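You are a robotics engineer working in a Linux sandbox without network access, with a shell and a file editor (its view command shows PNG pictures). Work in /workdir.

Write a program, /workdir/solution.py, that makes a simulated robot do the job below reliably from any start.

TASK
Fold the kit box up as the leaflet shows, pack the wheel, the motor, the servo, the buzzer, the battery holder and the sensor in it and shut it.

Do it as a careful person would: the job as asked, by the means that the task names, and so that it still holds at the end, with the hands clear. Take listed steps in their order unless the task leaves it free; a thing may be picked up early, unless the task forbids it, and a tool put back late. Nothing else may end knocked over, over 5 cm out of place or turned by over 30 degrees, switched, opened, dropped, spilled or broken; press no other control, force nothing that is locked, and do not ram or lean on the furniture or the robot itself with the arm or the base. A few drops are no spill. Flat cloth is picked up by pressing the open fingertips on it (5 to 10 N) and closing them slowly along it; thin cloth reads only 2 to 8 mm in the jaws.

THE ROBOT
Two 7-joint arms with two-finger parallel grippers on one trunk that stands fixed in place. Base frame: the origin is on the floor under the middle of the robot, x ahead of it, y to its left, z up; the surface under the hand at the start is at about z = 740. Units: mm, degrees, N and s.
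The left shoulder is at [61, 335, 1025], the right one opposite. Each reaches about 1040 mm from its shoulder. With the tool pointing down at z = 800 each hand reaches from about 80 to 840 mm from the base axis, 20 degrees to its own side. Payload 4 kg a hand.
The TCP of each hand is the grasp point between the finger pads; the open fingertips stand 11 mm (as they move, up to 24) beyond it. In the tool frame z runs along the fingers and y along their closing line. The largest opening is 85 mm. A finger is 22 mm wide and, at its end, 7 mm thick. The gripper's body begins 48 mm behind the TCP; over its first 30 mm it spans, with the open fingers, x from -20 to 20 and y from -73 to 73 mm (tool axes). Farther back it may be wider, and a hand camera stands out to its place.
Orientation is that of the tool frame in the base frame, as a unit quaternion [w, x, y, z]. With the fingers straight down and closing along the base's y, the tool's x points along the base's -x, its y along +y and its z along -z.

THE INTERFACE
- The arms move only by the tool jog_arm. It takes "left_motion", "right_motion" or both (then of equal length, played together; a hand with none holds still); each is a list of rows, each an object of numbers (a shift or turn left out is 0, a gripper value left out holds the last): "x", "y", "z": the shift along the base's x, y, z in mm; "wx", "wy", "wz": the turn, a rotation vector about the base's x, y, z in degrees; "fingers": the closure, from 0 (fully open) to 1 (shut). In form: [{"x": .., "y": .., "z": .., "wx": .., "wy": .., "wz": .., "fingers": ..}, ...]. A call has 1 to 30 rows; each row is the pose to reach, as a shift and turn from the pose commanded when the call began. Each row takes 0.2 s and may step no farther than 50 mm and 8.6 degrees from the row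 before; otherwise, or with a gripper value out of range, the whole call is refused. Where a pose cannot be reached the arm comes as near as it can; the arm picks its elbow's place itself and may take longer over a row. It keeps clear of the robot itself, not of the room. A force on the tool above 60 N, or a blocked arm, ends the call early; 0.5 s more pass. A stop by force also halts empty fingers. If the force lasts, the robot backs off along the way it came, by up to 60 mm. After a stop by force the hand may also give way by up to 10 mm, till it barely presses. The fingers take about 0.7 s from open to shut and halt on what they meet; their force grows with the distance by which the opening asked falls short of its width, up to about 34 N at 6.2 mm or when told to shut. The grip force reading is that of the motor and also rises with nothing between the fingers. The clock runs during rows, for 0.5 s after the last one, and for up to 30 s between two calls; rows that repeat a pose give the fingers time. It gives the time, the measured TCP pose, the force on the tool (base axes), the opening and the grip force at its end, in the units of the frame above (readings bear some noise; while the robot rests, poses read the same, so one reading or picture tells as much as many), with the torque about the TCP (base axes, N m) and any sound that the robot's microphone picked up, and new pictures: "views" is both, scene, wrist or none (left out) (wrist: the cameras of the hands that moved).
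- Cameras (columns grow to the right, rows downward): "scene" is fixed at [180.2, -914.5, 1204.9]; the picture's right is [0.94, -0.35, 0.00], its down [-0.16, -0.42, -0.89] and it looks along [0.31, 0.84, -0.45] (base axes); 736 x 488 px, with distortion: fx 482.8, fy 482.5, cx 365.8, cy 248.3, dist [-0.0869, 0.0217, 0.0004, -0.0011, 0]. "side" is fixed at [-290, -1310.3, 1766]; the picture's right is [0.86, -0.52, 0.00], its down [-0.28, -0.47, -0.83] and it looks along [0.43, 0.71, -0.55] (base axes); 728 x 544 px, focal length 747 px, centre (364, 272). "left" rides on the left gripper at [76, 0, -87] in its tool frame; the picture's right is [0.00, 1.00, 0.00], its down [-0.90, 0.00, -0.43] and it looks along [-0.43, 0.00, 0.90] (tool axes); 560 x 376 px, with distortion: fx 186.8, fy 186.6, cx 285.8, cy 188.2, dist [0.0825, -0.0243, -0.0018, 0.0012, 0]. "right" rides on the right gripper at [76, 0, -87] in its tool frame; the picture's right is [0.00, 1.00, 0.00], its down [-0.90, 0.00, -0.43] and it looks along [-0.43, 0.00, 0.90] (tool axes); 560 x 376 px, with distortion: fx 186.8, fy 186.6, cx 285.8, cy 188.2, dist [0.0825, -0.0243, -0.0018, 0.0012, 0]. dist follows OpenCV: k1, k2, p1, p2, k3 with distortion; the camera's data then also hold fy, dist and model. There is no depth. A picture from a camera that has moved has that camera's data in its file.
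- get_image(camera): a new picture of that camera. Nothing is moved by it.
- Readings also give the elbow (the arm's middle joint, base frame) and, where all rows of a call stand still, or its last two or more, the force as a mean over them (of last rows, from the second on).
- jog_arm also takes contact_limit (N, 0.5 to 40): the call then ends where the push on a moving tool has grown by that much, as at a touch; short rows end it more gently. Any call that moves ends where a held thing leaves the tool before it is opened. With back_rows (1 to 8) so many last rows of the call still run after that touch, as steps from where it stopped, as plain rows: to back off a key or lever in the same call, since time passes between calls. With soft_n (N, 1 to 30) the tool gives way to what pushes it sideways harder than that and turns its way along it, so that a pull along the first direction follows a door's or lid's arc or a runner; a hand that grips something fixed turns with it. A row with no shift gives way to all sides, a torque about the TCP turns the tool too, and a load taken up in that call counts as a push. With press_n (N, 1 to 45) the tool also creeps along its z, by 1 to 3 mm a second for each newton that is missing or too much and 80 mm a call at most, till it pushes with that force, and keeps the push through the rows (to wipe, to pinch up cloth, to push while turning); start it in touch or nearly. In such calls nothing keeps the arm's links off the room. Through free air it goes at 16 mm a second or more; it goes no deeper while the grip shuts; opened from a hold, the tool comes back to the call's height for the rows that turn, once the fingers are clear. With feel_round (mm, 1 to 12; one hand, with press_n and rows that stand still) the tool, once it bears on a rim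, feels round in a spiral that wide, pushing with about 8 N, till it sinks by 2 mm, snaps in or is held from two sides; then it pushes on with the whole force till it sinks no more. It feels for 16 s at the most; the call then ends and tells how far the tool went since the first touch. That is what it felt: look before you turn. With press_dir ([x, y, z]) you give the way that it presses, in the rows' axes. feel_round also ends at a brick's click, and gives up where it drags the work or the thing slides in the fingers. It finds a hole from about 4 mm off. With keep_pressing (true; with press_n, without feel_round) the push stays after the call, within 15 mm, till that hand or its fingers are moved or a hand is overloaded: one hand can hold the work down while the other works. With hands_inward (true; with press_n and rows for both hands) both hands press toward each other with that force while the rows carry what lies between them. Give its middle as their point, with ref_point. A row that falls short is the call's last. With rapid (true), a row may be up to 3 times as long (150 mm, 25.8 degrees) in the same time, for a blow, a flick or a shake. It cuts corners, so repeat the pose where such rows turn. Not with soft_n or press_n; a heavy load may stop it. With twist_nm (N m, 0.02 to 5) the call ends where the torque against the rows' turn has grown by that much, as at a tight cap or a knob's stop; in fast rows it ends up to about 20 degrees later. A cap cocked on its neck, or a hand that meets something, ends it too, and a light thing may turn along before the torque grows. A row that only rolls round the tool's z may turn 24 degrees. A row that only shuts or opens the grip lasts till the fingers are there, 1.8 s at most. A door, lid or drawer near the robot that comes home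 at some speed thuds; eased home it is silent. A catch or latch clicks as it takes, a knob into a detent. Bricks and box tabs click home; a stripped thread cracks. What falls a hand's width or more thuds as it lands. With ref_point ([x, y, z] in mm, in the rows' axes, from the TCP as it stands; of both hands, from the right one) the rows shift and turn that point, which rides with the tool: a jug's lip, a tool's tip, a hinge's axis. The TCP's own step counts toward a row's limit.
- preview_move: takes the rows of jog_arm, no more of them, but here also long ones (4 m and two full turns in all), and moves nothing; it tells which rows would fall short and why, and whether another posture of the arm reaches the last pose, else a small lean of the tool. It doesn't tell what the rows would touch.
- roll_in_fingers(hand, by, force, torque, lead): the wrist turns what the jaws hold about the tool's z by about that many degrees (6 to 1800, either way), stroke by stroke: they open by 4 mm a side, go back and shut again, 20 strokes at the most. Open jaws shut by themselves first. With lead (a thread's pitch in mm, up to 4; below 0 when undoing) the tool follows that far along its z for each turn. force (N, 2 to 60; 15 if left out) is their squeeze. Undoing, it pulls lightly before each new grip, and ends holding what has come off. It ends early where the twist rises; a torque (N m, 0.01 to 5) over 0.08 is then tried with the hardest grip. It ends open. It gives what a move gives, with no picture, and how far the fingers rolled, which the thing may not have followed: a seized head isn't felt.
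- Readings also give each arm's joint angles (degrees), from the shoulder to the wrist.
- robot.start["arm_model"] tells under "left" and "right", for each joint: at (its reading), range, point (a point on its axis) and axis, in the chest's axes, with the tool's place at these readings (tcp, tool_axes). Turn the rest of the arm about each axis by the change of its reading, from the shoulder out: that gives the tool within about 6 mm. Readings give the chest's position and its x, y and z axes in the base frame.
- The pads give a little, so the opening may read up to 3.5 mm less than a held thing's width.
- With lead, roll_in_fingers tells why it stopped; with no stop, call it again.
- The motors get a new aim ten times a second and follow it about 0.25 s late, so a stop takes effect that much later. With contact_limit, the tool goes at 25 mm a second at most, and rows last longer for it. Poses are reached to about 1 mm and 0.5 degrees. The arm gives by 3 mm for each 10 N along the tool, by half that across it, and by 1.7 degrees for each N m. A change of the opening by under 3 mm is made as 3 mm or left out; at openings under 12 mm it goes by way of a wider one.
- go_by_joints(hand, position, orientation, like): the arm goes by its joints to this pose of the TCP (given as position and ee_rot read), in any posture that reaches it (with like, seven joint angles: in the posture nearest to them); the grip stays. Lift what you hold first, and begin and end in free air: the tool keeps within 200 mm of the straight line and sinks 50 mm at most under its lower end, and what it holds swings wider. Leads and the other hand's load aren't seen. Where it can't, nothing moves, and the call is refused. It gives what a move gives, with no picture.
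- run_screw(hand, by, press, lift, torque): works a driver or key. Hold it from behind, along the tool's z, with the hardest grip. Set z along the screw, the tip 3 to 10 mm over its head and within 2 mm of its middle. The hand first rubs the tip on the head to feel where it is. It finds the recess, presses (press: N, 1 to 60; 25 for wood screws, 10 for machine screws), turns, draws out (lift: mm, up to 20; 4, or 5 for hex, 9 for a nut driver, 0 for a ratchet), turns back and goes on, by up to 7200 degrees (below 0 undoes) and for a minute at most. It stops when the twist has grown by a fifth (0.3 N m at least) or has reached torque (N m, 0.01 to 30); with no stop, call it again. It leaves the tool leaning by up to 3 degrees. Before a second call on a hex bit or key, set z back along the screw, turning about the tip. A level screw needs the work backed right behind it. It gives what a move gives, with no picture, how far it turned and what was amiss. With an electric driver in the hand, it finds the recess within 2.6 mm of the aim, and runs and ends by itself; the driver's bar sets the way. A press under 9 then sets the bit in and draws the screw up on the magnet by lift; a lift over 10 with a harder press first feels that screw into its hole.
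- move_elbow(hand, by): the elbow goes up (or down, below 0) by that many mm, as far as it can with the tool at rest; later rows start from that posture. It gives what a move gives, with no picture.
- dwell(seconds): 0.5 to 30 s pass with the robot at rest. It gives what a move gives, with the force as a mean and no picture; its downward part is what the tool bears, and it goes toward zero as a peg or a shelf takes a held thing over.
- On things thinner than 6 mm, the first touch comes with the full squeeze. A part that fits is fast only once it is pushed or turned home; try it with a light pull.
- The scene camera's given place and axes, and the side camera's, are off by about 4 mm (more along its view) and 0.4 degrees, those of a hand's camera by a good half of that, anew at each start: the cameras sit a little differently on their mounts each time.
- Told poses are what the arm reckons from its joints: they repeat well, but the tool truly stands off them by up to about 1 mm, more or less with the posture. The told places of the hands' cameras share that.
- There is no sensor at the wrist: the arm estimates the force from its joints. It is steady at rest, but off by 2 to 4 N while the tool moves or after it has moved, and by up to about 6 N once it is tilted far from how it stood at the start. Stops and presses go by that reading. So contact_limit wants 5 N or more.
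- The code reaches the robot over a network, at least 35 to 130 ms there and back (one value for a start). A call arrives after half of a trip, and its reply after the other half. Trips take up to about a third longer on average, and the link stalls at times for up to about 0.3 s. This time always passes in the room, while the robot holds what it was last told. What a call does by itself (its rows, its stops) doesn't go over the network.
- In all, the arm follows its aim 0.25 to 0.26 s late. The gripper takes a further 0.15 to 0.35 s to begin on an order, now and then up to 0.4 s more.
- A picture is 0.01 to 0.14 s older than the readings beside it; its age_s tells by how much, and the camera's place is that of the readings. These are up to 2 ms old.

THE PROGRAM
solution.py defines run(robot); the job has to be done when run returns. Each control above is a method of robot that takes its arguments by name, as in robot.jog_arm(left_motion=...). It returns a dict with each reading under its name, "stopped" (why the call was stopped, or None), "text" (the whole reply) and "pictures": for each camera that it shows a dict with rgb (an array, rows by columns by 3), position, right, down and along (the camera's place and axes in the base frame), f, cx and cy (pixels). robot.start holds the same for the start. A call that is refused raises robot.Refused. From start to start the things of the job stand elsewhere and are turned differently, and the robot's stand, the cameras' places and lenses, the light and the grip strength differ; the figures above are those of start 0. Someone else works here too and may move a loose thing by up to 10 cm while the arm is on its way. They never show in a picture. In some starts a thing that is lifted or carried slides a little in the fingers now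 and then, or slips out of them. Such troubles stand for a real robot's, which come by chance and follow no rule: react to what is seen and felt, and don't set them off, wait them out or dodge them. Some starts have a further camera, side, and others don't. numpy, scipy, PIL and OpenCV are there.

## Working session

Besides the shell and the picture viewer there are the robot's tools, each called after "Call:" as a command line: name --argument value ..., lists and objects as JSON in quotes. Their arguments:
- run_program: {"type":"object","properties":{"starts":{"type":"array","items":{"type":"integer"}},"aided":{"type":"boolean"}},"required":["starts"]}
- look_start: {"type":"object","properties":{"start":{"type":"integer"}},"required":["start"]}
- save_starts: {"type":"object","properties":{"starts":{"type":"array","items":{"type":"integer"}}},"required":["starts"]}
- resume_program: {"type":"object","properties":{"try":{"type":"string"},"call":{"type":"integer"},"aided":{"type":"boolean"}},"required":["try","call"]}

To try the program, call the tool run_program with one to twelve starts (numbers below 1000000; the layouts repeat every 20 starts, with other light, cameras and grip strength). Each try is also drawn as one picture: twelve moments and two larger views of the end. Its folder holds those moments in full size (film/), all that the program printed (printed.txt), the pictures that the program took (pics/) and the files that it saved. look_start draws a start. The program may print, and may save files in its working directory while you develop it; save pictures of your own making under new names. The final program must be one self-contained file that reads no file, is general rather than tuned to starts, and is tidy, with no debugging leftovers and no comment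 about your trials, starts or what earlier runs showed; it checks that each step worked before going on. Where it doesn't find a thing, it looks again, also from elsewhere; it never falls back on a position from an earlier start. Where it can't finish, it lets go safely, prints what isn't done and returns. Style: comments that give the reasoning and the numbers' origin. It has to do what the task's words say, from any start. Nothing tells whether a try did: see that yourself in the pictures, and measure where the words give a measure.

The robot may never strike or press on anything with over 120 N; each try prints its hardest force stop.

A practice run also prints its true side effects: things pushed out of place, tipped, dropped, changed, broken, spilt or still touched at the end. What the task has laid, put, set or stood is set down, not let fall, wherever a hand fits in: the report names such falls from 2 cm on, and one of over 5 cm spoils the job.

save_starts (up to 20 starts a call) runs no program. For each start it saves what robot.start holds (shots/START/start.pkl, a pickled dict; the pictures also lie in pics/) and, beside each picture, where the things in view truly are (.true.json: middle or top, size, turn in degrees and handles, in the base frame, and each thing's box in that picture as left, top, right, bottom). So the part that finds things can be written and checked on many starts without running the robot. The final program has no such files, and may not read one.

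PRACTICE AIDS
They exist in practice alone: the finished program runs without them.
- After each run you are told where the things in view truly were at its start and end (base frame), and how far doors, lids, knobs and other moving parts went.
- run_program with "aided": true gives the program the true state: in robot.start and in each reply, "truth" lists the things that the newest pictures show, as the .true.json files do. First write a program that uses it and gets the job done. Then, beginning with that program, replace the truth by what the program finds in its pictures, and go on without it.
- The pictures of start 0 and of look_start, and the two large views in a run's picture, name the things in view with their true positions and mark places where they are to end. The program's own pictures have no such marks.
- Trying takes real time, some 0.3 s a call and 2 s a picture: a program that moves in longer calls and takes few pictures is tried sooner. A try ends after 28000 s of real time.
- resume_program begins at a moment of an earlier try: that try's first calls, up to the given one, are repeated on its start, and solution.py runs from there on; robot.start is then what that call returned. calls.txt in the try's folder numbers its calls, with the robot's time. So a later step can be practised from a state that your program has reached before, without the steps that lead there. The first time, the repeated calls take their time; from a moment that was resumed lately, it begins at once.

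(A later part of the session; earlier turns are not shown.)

Call:
run_program --starts '[0,1,2,3,8,11,14,16]' --aided true

```text
start 0: the program ran to its end; ended at 1063 s after 445 calls; force stops 0; side effects: none; picture: runs/057_start0/film.png
truly, at the start (base frame, mm): kit box middle [449.0, -160.0, 741.0], turned 172.0 degrees; wheel middle [654.0, 232.0, 758.0], turned -114.0 degrees; kit box inside top [449.0, -162.0, 743.0], turned 172.0 degrees; motor middle [569.0, 266.0, 760.0], turned -22.0 degrees; servo middle [537.0, 194.0, 759.0], turned -27.0 degrees; buzzer middle [620.0, 155.0, 758.0], turned -29.0 degrees; battery holder middle [481.0, 305.0, 758.0], turned -26.0 degrees; sensor middle [449.0, 231.0, 758.0], turned -21.0 degrees; kit box right front ear middle [343.0, -28.0, 741.0], turned to -0.0 degrees (shut 90.0, open 0.0); kit box front wall middle [465.0, -43.0, 741.0], turned to -0.0 degrees (shut 90.0, open 0.0); kit box wall top middle [469.0, -14.0, 741.0], turned to -0.0 degrees (shut 90.0, open 0.0); goods board middle [545.0, 233.0, 744.0], turned -114.0 degrees; kit box right side middle [327.0, -144.0, 741.0], turned to 0.0 degrees (shut 90.0, open 0.0); kit box inner wall middle [473.0, 16.0, 741.0], turned to -0.0 degrees (shut 90.0, open 0.0); kit box left front ear middle [586.0, -60.0, 741.0], turned to -0.0 degrees (shut 90.0, open 0.0); kit box right back ear middle [311.0, -261.0, 741.0], turned to 0.0 degrees (shut 90.0, open 0.0)
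truly, at the end (base frame, mm): kit box middle [456.0, -120.0, 741.0], turned -180.0 degrees; wheel middle [406.0, -142.0, 752.0], turned -49.0 degrees; kit box inside top [456.0, -122.0, 743.0], turned -180.0 degrees; motor middle [459.0, -86.0, 754.0], turned -90.0 degrees; servo middle [511.0, -145.0, 753.0], turned 0.0 degrees; buzzer middle [413.0, -72.0, 752.0], turned -87.0 degrees; battery holder middle [455.0, -161.0, 752.0], turned -90.0 degrees; sensor middle [503.0, -78.0, 752.0], turned -90.0 degrees; kit box wall top middle [456.0, -32.0, 794.0], turned to 91.9 degrees (shut 90.0, open 0.0); kit box inner wall middle [456.0, -35.0, 768.0], turned to 87.3 degrees (shut 90.0, open 0.0); kit box lid flap middle [456.0, -382.0, 899.0], turned to 59.4 degrees (shut 90.0, open 0.0); kit box front wall middle [456.0, -28.0, 768.0], turned to 89.5 degrees (shut 90.0, open 0.0); kit box left side middle [553.0, -120.0, 768.0], turned to 89.7 degrees (shut 90.0, open 0.0); kit box right side middle [360.0, -120.0, 768.0], turned to 89.8 degrees (shut 90.0, open 0.0); kit box left front ear middle [524.0, -32.0, 768.0], turned to 89.6 degrees (shut 90.0, open 0.0); kit box right front ear middle [389.0, -32.0, 768.0], turned to 89.6 degrees (shut 90.0, open 0.0)
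truly, parts that move: kit box right front ear turns from 90 (shut) to 0 (open) degrees: -0 at the start, -27.9 to 148.2 on the way, 89.6 at the end; kit box front wall turns from 90 (shut) to 0 (open) degrees: -0 at the start, -0 to 90.6 on the way, 89.5 at the end; kit box wall top turns from 90 (shut) to 0 (open) degrees: -0 at the start, -0 to 98.6 on the way, 91.9 at the end; kit box right side turns from 90 (shut) to 0 (open) degrees: 0 at the start, 0 to 146.9 on the way, 89.8 at the end; kit box inner wall turns from 90 (shut) to 0 (open) degrees: -0 at the start, -0.6 to 108.7 on the way, 87.3 at the end; kit box left front ear turns from 90 (shut) to 0 (open) degrees: -0 at the start, -39.3 to 148 on the way, 89.6 at the end; kit box right back ear turns from 90 (shut) to 0 (open) degrees: 0 at the start, -27.9 to 148.1 on the way, 85.6 at the end; kit box back wall turns from 90 (shut) to 0 (open) degrees: -0 at the start, -0 to 18.1 on the way, 18.1 at the end

start 1: the program ran to its end; ended at 1090 s after 458 calls; force stops 0; side effects: none; picture: runs/057_start1/film.png
truly, at the start (base frame, mm): kit box middle [423.0, -122.0, 741.0], turned 162.0 degrees; wheel middle [346.0, 313.0, 758.0], turned 53.0 degrees; kit box inside top [422.0, -124.0, 743.0], turned 162.0 degrees; motor middle [420.0, 260.0, 760.0], turned 145.0 degrees; servo middle [468.0, 323.0, 759.0], turned 140.0 degrees; buzzer middle [396.0, 381.0, 758.0], turned 138.0 degrees; battery holder middle [498.0, 202.0, 758.0], turned 141.0 degrees; sensor middle [545.0, 266.0, 758.0], turned 146.0 degrees; kit box right front ear middle [341.0, 27.0, 741.0], turned to -0.0 degrees (shut 90.0, open 0.0); kit box right side middle [305.0, -85.0, 741.0], turned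 to 0.0 degrees (shut 90.0, open 0.0); kit box front wall middle [459.0, -9.0, 741.0], turned to -0.0 degrees (shut 90.0, open 0.0); kit box wall top middle [468.0, 19.0, 741.0], turned to -0.0 degrees (shut 90.0, open 0.0); kit box inner wall middle [476.0, 47.0, 741.0], turned to -0.0 degrees (shut 90.0, open 0.0); kit box right back ear middle [270.0, -197.0, 741.0], turned to 0.0 degrees (shut 90.0, open 0.0); kit box back wall middle [387.0, -235.0, 741.0], turned to -0.0 degrees (shut 90.0, open 0.0); kit box left front ear middle [576.0, -47.0, 741.0], turned to -0.0 degrees (shut 90.0, open 0.0)
truly, at the end (base frame, mm): kit box middle [448.0, -21.0, 741.0], turned -167.0 degrees; wheel middle [401.0, -58.0, 752.0], turned 10.0 degrees; kit box inside top [449.0, -23.0, 743.0], turned -167.0 degrees; motor middle [445.0, 15.0, 754.0], turned 102.0 degrees; servo middle [512.0, -144.0, 754.0], turned -179.0 degrees; buzzer middle [397.0, 11.0, 752.0], turned 100.0 degrees; battery holder middle [459.0, -62.0, 752.0], turned 103.0 degrees; sensor middle [487.0, 32.0, 752.0], turned 103.0 degrees; kit box wall top middle [428.0, 65.0, 795.0], turned to 89.4 degrees (shut 90.0, open 0.0); kit box inner wall middle [429.0, 61.0, 768.0], turned to 89.8 degrees (shut 90.0, open 0.0); kit box front wall middle [427.0, 68.0, 768.0], turned to 89.5 degrees (shut 90.0, open 0.0); kit box right front ear middle [362.0, 49.0, 768.0], turned to 89.6 degrees (shut 90.0, open 0.0); kit box right side middle [354.0, -43.0, 768.0], turned to 89.2 degrees (shut 90.0, open 0.0); kit box left front ear middle [494.0, 80.0, 768.0], turned to 89.6 degrees (shut 90.0, open 0.0); kit box left side middle [542.0, 0.0, 768.0], turned to 89.8 degrees (shut 90.0, open 0.0); kit box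 right back ear middle [403.0, -125.0, 768.0], turned to 85.3 degrees (shut 90.0, open 0.0)
truly, parts that move: kit box right front ear turns from 90 (shut) to 0 (open) degrees: -0 at the start, -24.8 to 147.7 on the way, 89.6 at the end; kit box right side turns from 90 (shut) to 0 (open) degrees: 0 at the start, 0 to 145.3 on the way, 89.2 at the end; kit box front wall turns from 90 (shut) to 0 (open) degrees: -0 at the start, -0 to 90.5 on the way, 89.5 at the end; kit box wall top turns from 90 (shut) to 0 (open) degrees: -0 at the start, -0 to 98.4 on the way, 89.4 at the end; kit box inner wall turns from 90 (shut) to 0 (open) degrees: -0 at the start, -0.3 to 109.5 on the way, 89.8 at the end; kit box right back ear turns from 90 (shut) to 0 (open) degrees: 0 at the start, -24.8 to 148.4 on the way, 85.3 at the end; kit box back wall turns from 90 (shut) to 0 (open) degrees: -0 at the start, -0.6 to 15.4 on the way, 0 at the end; kit box left front ear turns from 90 (shut) to 0 (open) degrees: -0 at the start, -59.2 to 148.4 on the way, 89.6 at the end

start 2: the program ran to its end; ended at 990 s after 407 calls; force stops 0; side effects: none; picture: runs/057_start2/film.png
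truly, at the start (base frame, mm): kit box middle [467.0, -45.0, 741.0], turned 165.0 degrees; wheel middle [394.0, 265.0, 758.0], turned 97.0 degrees; kit box inside top [467.0, -47.0, 743.0], turned 165.0 degrees; motor middle [484.0, 279.0, 760.0], turned -171.0 degrees; servo middle [475.0, 357.0, 759.0], turned -176.0 degrees; buzzer middle [383.0, 349.0, 758.0], turned -178.0 degrees; battery holder middle [580.0, 291.0, 758.0], turned -175.0 degrees; sensor middle [570.0, 370.0, 758.0], turned -170.0 degrees; kit box right side middle [349.0, -12.0, 741.0], turned to 0.0 degrees (shut 90.0, open 0.0); kit box right front ear middle [380.0, 101.0, 741.0], turned to -0.0 degrees (shut 90.0, open 0.0); kit box right back ear middle [318.0, -126.0, 741.0], turned to 0.0 degrees (shut 90.0, open 0.0); kit box front wall middle [499.0, 69.0, 741.0], turned to -0.0 degrees (shut 90.0, open 0.0); kit box back wall middle [436.0, -159.0, 741.0], turned to -0.0 degrees (shut 90.0, open 0.0); kit box wall top middle [507.0, 98.0, 741.0], turned to -0.0 degrees (shut 90.0, open 0.0); kit box inner wall middle [515.0, 126.0, 741.0], turned to -0.0 degrees (shut 90.0, open 0.0); kit box left side middle [586.0, -78.0, 741.0], turned to 0.0 degrees (shut 90.0, open 0.0)
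truly, at the end (base frame, mm): kit box middle [456.0, -120.0, 741.0], turned -180.0 degrees; wheel middle [401.0, -144.0, 752.0], turned -25.0 degrees; kit box inside top [456.0, -121.0, 743.0], turned -180.0 degrees; motor middle [458.0, -82.0, 754.0], turned 91.0 degrees; servo middle [511.0, -146.0, 753.0], turned -179.0 degrees; buzzer middle [413.0, -72.0, 752.0], turned 91.0 degrees; battery holder middle [456.0, -164.0, 752.0], turned 90.0 degrees; sensor middle [502.0, -77.0, 752.0], turned 90.0 degrees; kit box wall top middle [455.0, -31.0, 795.0], turned to 89.4 degrees (shut 90.0, open 0.0); kit box inner wall middle [455.0, -35.0, 768.0], turned to 89.8 degrees (shut 90.0, open 0.0); kit box front wall middle [455.0, -28.0, 768.0], turned to 89.5 degrees (shut 90.0, open 0.0); kit box left side middle [552.0, -119.0, 768.0], turned to 89.2 degrees (shut 90.0, open 0.0); kit box right side middle [359.0, -120.0, 768.0], turned to 89.2 degrees (shut 90.0, open 0.0); kit box lid flap middle [457.0, -372.0, 909.0], turned to 59.6 degrees (shut 90.0, open 0.0); kit box left front ear middle [523.0, -31.0, 768.0], turned to 89.6 degrees (shut 90.0, open 0.0); kit box right front ear middle [387.0, -32.0, 768.0], turned to 89.6 degrees (shut 90.0, open 0.0)
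truly, parts that move: kit box right side turns from 90 (shut) to 0 (open) degrees: 0 at the start, 0 to 147.1 on the way, 89.2 at the end; kit box right front ear turns from 90 (shut) to 0 (open) degrees: -0 at the start, -28.4 to 148.2 on the way, 89.6 at the end; kit box right back ear turns from 90 (shut) to 0 (open) degrees: 0 at the start, -28.4 to 147.1 on the way, 85.1 at the end; kit box front wall turns from 90 (shut) to 0 (open) degrees: -0 at the start, -0 to 90.5 on the way, 89.5 at the end; kit box back wall turns from 90 (shut) to 0 (open) degrees: -0 at the start, -0.3 to 21.1 on the way, 21.1 at the end; kit box wall top turns from 90 (shut) to 0 (open) degrees: -0 at the start, -0.3 to 98.4 on the way, 89.4 at the end; kit box inner wall turns from 90 (shut) to 0 (open) degrees: -0 at the start, -0.9 to 109 on the way, 89.8 at the end; kit box left side turns from 90 (shut) to 0 (open) degrees: 0 at the start, 0 to 148.7 on the way, 89.2 at the end

start 3: the program ran to its end; ended at 1040 s after 437 calls; force stops 0; side effects: none; picture: runs/057_start3/film.png
truly, at the start (base frame, mm): kit box middle [512.0, -100.0, 741.0], turned -167.0 degrees; wheel middle [406.0, 249.0, 758.0], turned 89.0 degrees; kit box inside top [512.0, -102.0, 743.0], turned -167.0 degrees; motor middle [497.0, 249.0, 760.0], turned -179.0 degrees; servo middle [499.0, 328.0, 759.0], turned 176.0 degrees; buzzer middle [407.0, 333.0, 758.0], turned 174.0 degrees; battery holder middle [594.0, 248.0, 758.0], turned 177.0 degrees; sensor middle [595.0, 328.0, 758.0], turned -178.0 degrees; kit box left side middle [632.0, -73.0, 741.0], turned to 0.0 degrees (shut 90.0, open 0.0); kit box front wall middle [486.0, 15.0, 741.0], turned to -0.0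 degrees (shut 90.0, open 0.0); kit box back wall middle [538.0, -215.0, 741.0], turned to -0.0 degrees (shut 90.0, open 0.0); kit box wall top middle [479.0, 45.0, 741.0], turned to -0.0 degrees (shut 90.0, open 0.0); kit box left front ear middle [606.0, 42.0, 741.0], turned to -0.0 degrees (shut 90.0, open 0.0); kit box right side middle [392.0, -127.0, 741.0], turned to 0.0 degrees (shut 90.0, open 0.0); kit box left back ear middle [658.0, -188.0, 741.0], turned to 0.0 degrees (shut 90.0, open 0.0); goods board middle [506.0, 289.0, 744.0], turned 89.0 degrees
truly, at the end (base frame, mm): kit box middle [459.0, -119.0, 741.0], turned -180.0 degrees; wheel middle [404.0, -143.0, 752.0], turned -34.0 degrees; kit box inside top [459.0, -121.0, 743.0], turned -180.0 degrees; motor middle [461.0, -81.0, 754.0], turned 90.0 degrees; servo middle [513.0, -144.0, 753.0], turned -180.0 degrees; buzzer middle [414.0, -71.0, 752.0], turned -170.0 degrees; battery holder middle [458.0, -161.0, 752.0], turned 90.0 degrees; sensor middle [505.0, -78.0, 752.0], turned 90.0 degrees; kit box wall top middle [458.0, -31.0, 794.0], turned to 91.4 degrees (shut 90.0, open 0.0); kit box inner wall middle [458.0, -35.0, 768.0], turned to 87.9 degrees (shut 90.0, open 0.0); kit box front wall middle [458.0, -28.0, 768.0], turned to 89.5 degrees (shut 90.0, open 0.0); kit box lid flap middle [460.0, -381.0, 900.0], turned to 59.2 degrees (shut 90.0, open 0.0); kit box right side middle [362.0, -120.0, 768.0], turned to 89.5 degrees (shut 90.0, open 0.0); kit box left side middle [555.0, -119.0, 768.0], turned to 89.5 degrees (shut 90.0, open 0.0); kit box right front ear middle [391.0, -31.0, 768.0], turned to 89.6 degrees (shut 90.0, open 0.0); kit box left front ear middle [526.0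, -31.0, 768.0], turned to 89.6 degrees (shut 90.0, open 0.0)
truly, parts that move: kit box left side turns from 90 (shut) to 0 (open) degrees: 0 at the start, 0 to 151.9 on the way, 89.5 at the end; kit box front wall turns from 90 (shut) to 0 (open) degrees: -0 at the start, -0 to 90.6 on the way, 89.5 at the end; kit box back wall turns from 90 (shut) to 0 (open) degrees: -0 at the start, -0 to 18.7 on the way, 18.7 at the end; kit box wall top turns from 90 (shut) to 0 (open) degrees: -0 at the start, -0 to 98.5 on the way, 91.4 at the end; kit box left front ear turns from 90 (shut) to 0 (open) degrees: -0 at the start, -47.7 to 148.2 on the way, 89.6 at the end; kit box right side turns from 90 (shut) to 0 (open) degrees: 0 at the start, 0 to 148.4 on the way, 89.5 at the end; kit box left back ear turns from 90 (shut) to 0 (open) degrees: 0 at the start, -47.7 to 147.5 on the way, 85.2 at the end; kit box right back ear turns from 90 (shut) to 0 (open) degrees: 0 at the start, -34 to 148 on the way, 85.4 at the end

start 8: the program ran to its end; ended at 1021 s after 430 calls; force stops 0; side effects: none; picture: runs/057_start8/film.png
truly, at the start (base frame, mm): kit box middle [527.0, -113.0, 741.0], turned -175.0 degrees; wheel middle [414.0, 268.0, 758.0], turned 69.0 degrees; kit box inside top [528.0, -115.0, 743.0], turned -175.0 degrees; motor middle [500.0, 237.0, 760.0], turned 161.0 degrees; servo middle [528.0, 311.0, 759.0], turned 156.0 degrees; buzzer middle [443.0, 346.0, 758.0], turned 154.0 degrees; battery holder middle [590.0, 204.0, 758.0], turned 157.0 degrees; sensor middle [618.0, 278.0, 758.0], turned 162.0 degrees; kit box right side middle [405.0, -123.0, 741.0], turned to 0.0 degrees (shut 90.0, open 0.0); kit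 box right front ear middle [395.0, -6.0, 741.0], turned to -0.0 degrees (shut 90.0, open 0.0); goods board middle [522.0, 272.0, 744.0], turned 69.0 degrees; kit box front wall middle [518.0, 5.0, 741.0], turned to -0.0 degrees (shut 90.0, open 0.0); kit box right back ear middle [414.0, -240.0, 741.0], turned to 0.0 degrees (shut 90.0, open 0.0); kit box wall top middle [515.0, 35.0, 741.0], turned to -0.0 degrees (shut 90.0, open 0.0); kit box back wall middle [537.0, -231.0, 741.0], turned to -0.0 degrees (shut 90.0, open 0.0); kit box inner wall middle [513.0, 64.0, 741.0], turned to -0.0 degrees (shut 90.0, open 0.0)
truly, at the end (base frame, mm): kit box middle [456.0, -119.0, 741.0], turned -180.0 degrees; wheel middle [402.0, -142.0, 752.0], turned -49.0 degrees; kit box inside top [456.0, -121.0, 743.0], turned -180.0 degrees; motor middle [458.0, -81.0, 754.0], turned 90.0 degrees; servo middle [511.0, -144.0, 753.0], turned 180.0 degrees; buzzer middle [412.0, -72.0, 752.0], turned 91.0 degrees; battery holder middle [455.0, -163.0, 752.0], turned 90.0 degrees; sensor middle [502.0, -79.0, 752.0], turned 90.0 degrees; kit box wall top middle [456.0, -31.0, 795.0], turned to 88.4 degrees (shut 90.0, open 0.0); kit box lid flap middle [457.0, -384.0, 896.0], turned to 59.4 degrees (shut 90.0, open 0.0); kit box inner wall middle [456.0, -34.0, 769.0], turned to 90.8 degrees (shut 90.0, open 0.0); kit box front wall middle [456.0, -27.0, 768.0], turned to 89.5 degrees (shut 90.0, open 0.0); kit box right side middle [360.0, -119.0, 768.0], turned to 89.7 degrees (shut 90.0, open 0.0); kit box left side middle [553.0, -119.0, 768.0], turned to 89.8 degrees (shut 90.0, open 0.0); kit box right front ear middle [389.0, -31.0, 768.0], turned to 89.6 degrees (shut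 90.0, open 0.0); kit box left front ear middle [523.0, -31.0, 768.0], turned to 89.6 degrees (shut 90.0, open 0.0)
truly, parts that move: kit box right side turns from 90 (shut) to 0 (open) degrees: 0 at the start, 0 to 148.1 on the way, 89.7 at the end; kit box right front ear turns from 90 (shut) to 0 (open) degrees: -0 at the start, -33.1 to 148.2 on the way, 89.6 at the end; kit box front wall turns from 90 (shut) to 0 (open) degrees: -0 at the start, -0 to 90.5 on the way, 89.5 at the end; kit box right back ear turns from 90 (shut) to 0 (open) degrees: 0 at the start, -33 to 147.8 on the way, 85.4 at the end; kit box wall top turns from 90 (shut) to 0 (open) degrees: -0 at the start, -0 to 98.6 on the way, 88.4 at the end; kit box back wall turns from 90 (shut) to 0 (open) degrees: -0 at the start, -0.1 to 17.2 on the way, 17.1 at the end; kit box inner wall turns from 90 (shut) to 0 (open) degrees: -0 at the start, -0.7 to 108.3 on the way, 90.8 at the end; kit box left back ear turns from 90 (shut) to 0 (open) degrees: 0 at the start, -47.4 to 148 on the way, 85.4 at the end

start 11: the program ran to its end; ended at 1084 s after 422 calls; force stops 0; side effects: none; picture: runs/057_start11/film.png
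truly, at the start (base frame, mm): kit box middle [477.0, -133.0, 741.0], turned 159.0 degrees; wheel middle [500.0, 188.0, 758.0], turned 130.0 degrees; kit box inside top [476.0, -135.0, 743.0], turned 159.0 degrees; motor middle [570.0, 248.0, 760.0], turned -138.0 degrees; servo middle [519.0, 309.0, 759.0], turned -143.0 degrees; buzzer middle [447.0, 253.0, 758.0], turned -145.0 degrees; battery holder middle [644.0, 310.0, 758.0], turned -142.0 degrees; sensor middle [593.0, 371.0, 758.0], turned -137.0 degrees; goods board middle [551.0, 284.0, 744.0], turned 130.0 degrees; kit box right side middle [362.0, -90.0, 741.0], turned to 0.0 degrees (shut 90.0, open 0.0); kit box right front ear middle [404.0, 20.0, 741.0], turned to -0.0 degrees (shut 90.0, open 0.0); kit box front wall middle [519.0, -23.0, 741.0], turned to -0.0 degrees (shut 90.0, open 0.0); kit box wall top middle [530.0, 5.0, 741.0], turned to -0.0 degrees (shut 90.0, open 0.0); kit box right back ear middle [320.0, -199.0, 741.0], turned to 0.0 degrees (shut 90.0, open 0.0); kit box inner wall middle [540.0, 32.0, 741.0], turned to -0.0 degrees (shut 90.0, open 0.0); kit box back wall middle [435.0, -244.0, 741.0], turned to -0.0 degrees (shut 90.0, open 0.0)
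truly, at the end (base frame, mm): kit box middle [457.0, -119.0, 741.0], turned 180.0 degrees; wheel middle [402.0, -143.0, 752.0], turned 102.0 degrees; kit box inside top [457.0, -121.0, 743.0], turned 180.0 degrees; motor middle [461.0, -82.0, 754.0], turned 90.0 degrees; servo middle [511.0, -146.0, 753.0], turned -178.0 degrees; buzzer middle [413.0, -72.0, 752.0], turned 89.0 degrees; battery holder middle [456.0, -164.0, 752.0], turned 89.0 degrees; sensor middle [503.0, -79.0, 752.0], turned 90.0 degrees; kit box wall top middle [457.0, -31.0, 794.0], turned to 91.7 degrees (shut 90.0, open 0.0); kit box inner wall middle [457.0, -35.0, 768.0], turned to 87.5 degrees (shut 90.0, open 0.0); kit box lid flap middle [456.0, -383.0, 897.0], turned to 59.3 degrees (shut 90.0, open 0.0); kit box front wall middle [457.0, -27.0, 768.0], turned to 89.5 degrees (shut 90.0, open 0.0); kit box left side middle [553.0, -120.0, 768.0], turned to 89.6 degrees (shut 90.0, open 0.0); kit box right side middle [360.0, -119.0, 768.0], turned to 89.6 degrees (shut 90.0, open 0.0); kit box left front ear middle [524.0, -31.0, 768.0], turned to 89.6 degrees (shut 90.0, open 0.0); kit box right front ear middle [390.0, -31.0, 768.0], turned to 89.6 degrees (shut 90.0, open 0.0)
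truly, parts that move: kit box right side turns from 90 (shut) to 0 (open) degrees: 0 at the start, 0 to 147.6 on the way, 89.6 at the end; kit box right front ear turns from 90 (shut) to 0 (open) degrees: -0 at the start, -30.6 to 147.9 on the way, 89.6 at the end; kit box front wall turns from 90 (shut) to 0 (open) degrees: -0 at the start, -0 to 90.6 on the way, 89.5 at the end; kit box wall top turns from 90 (shut) to 0 (open) degrees: -0 at the start, -0 to 98.1 on the way, 91.7 at the end; kit box right back ear turns from 90 (shut) to 0 (open) degrees: 0 at the start, -30.5 to 147.8 on the way, 85.6 at the end; kit box inner wall turns from 90 (shut) to 0 (open) degrees: -0 at the start, -1.3 to 108.8 on the way, 87.5 at the end; kit box back wall turns from 90 (shut) to 0 (open) degrees: -0 at the start, -1 to 17.4 on the way, 17.4 at the end; kit box left back ear turns from 90 (shut) to 0 (open) degrees: 0 at the start, -39.6 to 147.9 on the way, 85.4 at the end

start 14: the program ran to its end; ended at 1078 s after 454 calls; force stops 0; side effects: none; picture: runs/057_start14/film.png
truly, at the start (base frame, mm): kit box middle [441.0, -39.0, 741.0], turned -173.0 degrees; wheel middle [552.0, 321.0, 758.0], turned -144.0 degrees; kit box inside top [441.0, -41.0, 743.0], turned -173.0 degrees; motor middle [497.0, 394.0, 760.0], turned -52.0 degrees; servo middle [433.0, 348.0, 759.0], turned -57.0 degrees; buzzer middle [484.0, 272.0, 758.0], turned -59.0 degrees; battery holder middle [440.0, 472.0, 758.0], turned -56.0 degrees; sensor middle [376.0, 425.0, 758.0], turned -51.0 degrees; kit box front wall middle [427.0, 78.0, 741.0], turned to -0.0 degrees (shut 90.0, open 0.0); kit box right front ear middle [305.0, 63.0, 741.0],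 turned to -0.0 degrees (shut 90.0, open 0.0); kit box wall top middle [423.0, 108.0, 741.0], turned to -0.0 degrees (shut 90.0, open 0.0); kit box inner wall middle [420.0, 137.0, 741.0], turned to -0.0 degrees (shut 90.0, open 0.0); kit box right side middle [318.0, -54.0, 741.0], turned to 0.0 degrees (shut 90.0, open 0.0); kit box left front ear middle [549.0, 92.0, 741.0], turned to -0.0 degrees (shut 90.0, open 0.0); goods board middle [460.0, 377.0, 744.0], turned -144.0 degrees; kit box left side middle [563.0, -25.0, 741.0], turned to 0.0 degrees (shut 90.0, open 0.0)
truly, at the end (base frame, mm): kit box middle [445.0, -23.0, 741.0], turned -169.0 degrees; wheel middle [398.0, -60.0, 752.0], turned -101.0 degrees; kit box inside top [445.0, -24.0, 743.0], turned -169.0 degrees; motor middle [446.0, 7.0, 754.0], turned -79.0 degrees; servo middle [508.0, -146.0, 755.0], turned -180.0 degrees; buzzer middle [397.0, 11.0, 752.0], turned -81.0 degrees; battery holder middle [454.0, -66.0, 752.0], turned -80.0 degrees; sensor middle [488.0, 23.0, 752.0], turned -79.0 degrees; kit box wall top middle [427.0, 64.0, 794.0], turned to 92.6 degrees (shut 90.0, open 0.0); kit box inner wall middle [428.0, 60.0, 768.0], turned to 86.7 degrees (shut 90.0, open 0.0); kit box front wall middle [426.0, 67.0, 768.0], turned to 89.5 degrees (shut 90.0, open 0.0); kit box back wall middle [468.0, -138.0, 741.0], turned to 0.0 degrees (shut 90.0, open 0.0); kit box right front ear middle [361.0, 51.0, 768.0], turned to 89.6 degrees (shut 90.0, open 0.0); kit box left back ear middle [528.0, -98.0, 768.0], turned to 85.4 degrees (shut 90.0, open 0.0); kit box right back ear middle [397.0, -125.0, 768.0], turned to 85.0 degrees (shut 90.0, open 0.0); kit box left front ear middle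 [493.0, 77.0, 768.0], turned to 89.6 degrees (shut 90.0, open 0.0)
truly, parts that move: kit box front wall turns from 90 (shut) to 0 (open) degrees: -0 at the start, -0 to 90.5 on the way, 89.5 at the end; kit box right front ear turns from 90 (shut) to 0 (open) degrees: -0 at the start, -34.8 to 147.8 on the way, 89.6 at the end; kit box wall top turns from 90 (shut) to 0 (open) degrees: -0 at the start, -0 to 97 on the way, 92.6 at the end; kit box inner wall turns from 90 (shut) to 0 (open) degrees: -0 at the start, -0.7 to 108.8 on the way, 86.7 at the end; kit box right side turns from 90 (shut) to 0 (open) degrees: 0 at the start, 0 to 148.5 on the way, 89.6 at the end; kit box left front ear turns from 90 (shut) to 0 (open) degrees: -0 at the start, -42.5 to 148.6 on the way, 89.6 at the end; kit box left side turns from 90 (shut) to 0 (open) degrees: 0 at the start, 0 to 150.5 on the way, 90.2 at the end; kit box back wall turns from 90 (shut) to 0 (open) degrees: -0 at the start, -1 to 18.1 on the way, 0 at the end

start 16: the program ran to its end; ended at 1119 s after 440 calls; force stops 0; side effects: none; picture: runs/057_start16/film.png
truly, at the start (base frame, mm): kit box middle [382.0, -95.0, 741.0], turned 168.0 degrees; wheel middle [469.0, 286.0, 758.0], turned -84.0 degrees; kit box inside top [382.0, -97.0, 743.0], turned 168.0 degrees; motor middle [378.0, 275.0, 760.0], turned 8.0 degrees; servo middle [386.0, 196.0, 759.0], turned 3.0 degrees; buzzer middle [478.0, 203.0, 758.0], turned 1.0 degrees; battery holder middle [282.0, 265.0, 758.0], turned 4.0 degrees; sensor middle [291.0, 185.0, 758.0], turned 9.0 degrees; kit box front wall middle [407.0, 21.0, 741.0], turned to -0.0 degrees (shut 90.0, open 0.0); kit box wall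 top middle [413.0, 50.0, 741.0], turned to -0.0 degrees (shut 90.0, open 0.0); kit box inner wall middle [419.0, 79.0, 741.0], turned to -0.0 degrees (shut 90.0, open 0.0); kit box right front ear middle [286.0, 46.0, 741.0], turned to -0.0 degrees (shut 90.0, open 0.0); kit box right side middle [262.0, -69.0, 741.0], turned to 0.0 degrees (shut 90.0, open 0.0); kit box left front ear middle [527.0, -6.0, 741.0], turned to -0.0 degrees (shut 90.0, open 0.0); kit box left side middle [502.0, -121.0, 741.0], turned to 0.0 degrees (shut 90.0, open 0.0); kit box back wall middle [357.0, -211.0, 741.0], turned to -0.0 degrees (shut 90.0, open 0.0)
truly, at the end (base frame, mm): kit box middle [436.0, -21.0, 741.0], turned -168.0 degrees; wheel middle [390.0, -57.0, 752.0], turned -45.0 degrees; kit box inside top [437.0, -23.0, 743.0], turned -168.0 degrees; motor middle [436.0, 7.0, 754.0], turned -80.0 degrees; servo middle [501.0, -144.0, 754.0], turned -1.0 degrees; buzzer middle [386.0, 14.0, 752.0], turned -79.0 degrees; battery holder middle [445.0, -62.0, 752.0], turned 101.0 degrees; sensor middle [477.0, 28.0, 752.0], turned 101.0 degrees; kit box wall top middle [418.0, 66.0, 794.0], turned to 91.6 degrees (shut 90.0, open 0.0); kit box inner wall middle [419.0, 62.0, 768.0], turned to 87.6 degrees (shut 90.0, open 0.0); kit box front wall middle [417.0, 69.0, 768.0], turned to 89.5 degrees (shut 90.0, open 0.0); kit box right front ear middle [352.0, 52.0, 768.0], turned to 89.6 degrees (shut 90.0, open 0.0); kit box left front ear middle [484.0, 79.0, 768.0], turned to 89.6 degrees (shut 90.0, open 0.0); kit box right side middle [342.0, -41.0, 768.0], turned to 89.5 degrees (shut 90.0, open 0.0); kit box left side middle [531.0, -1.0, 768.0], turned to 90.2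 degrees (shut 90.0, open 0.0); kit box right back ear middle [389.0, -124.0, 768.0], turned to 85.2 degrees (shut 90.0, open 0.0)
truly, parts that move: kit box front wall turns from 90 (shut) to 0 (open) degrees: -0 at the start, -0 to 90.5 on the way, 89.5 at the end; kit box wall top turns from 90 (shut) to 0 (open) degrees: -0 at the start, -0 to 98.6 on the way, 91.6 at the end; kit box inner wall turns from 90 (shut) to 0 (open) degrees: -0 at the start, -0.4 to 108.9 on the way, 87.6 at the end; kit box right front ear turns from 90 (shut) to 0 (open) degrees: -0 at the start, -28 to 148.1 on the way, 89.6 at the end; kit box right side turns from 90 (shut) to 0 (open) degrees: 0 at the start, 0 to 147 on the way, 89.5 at the end; kit box left front ear turns from 90 (shut) to 0 (open) degrees: -0 at the start, -63.1 to 148.3 on the way, 89.6 at the end; kit box left side turns from 90 (shut) to 0 (open) degrees: 0 at the start, 0 to 156.3 on the way, 90.2 at the end; kit box back wall turns from 90 (shut) to 0 (open) degrees: -0 at the start, -0.2 to 20 on the way, 0.1 at the end
```

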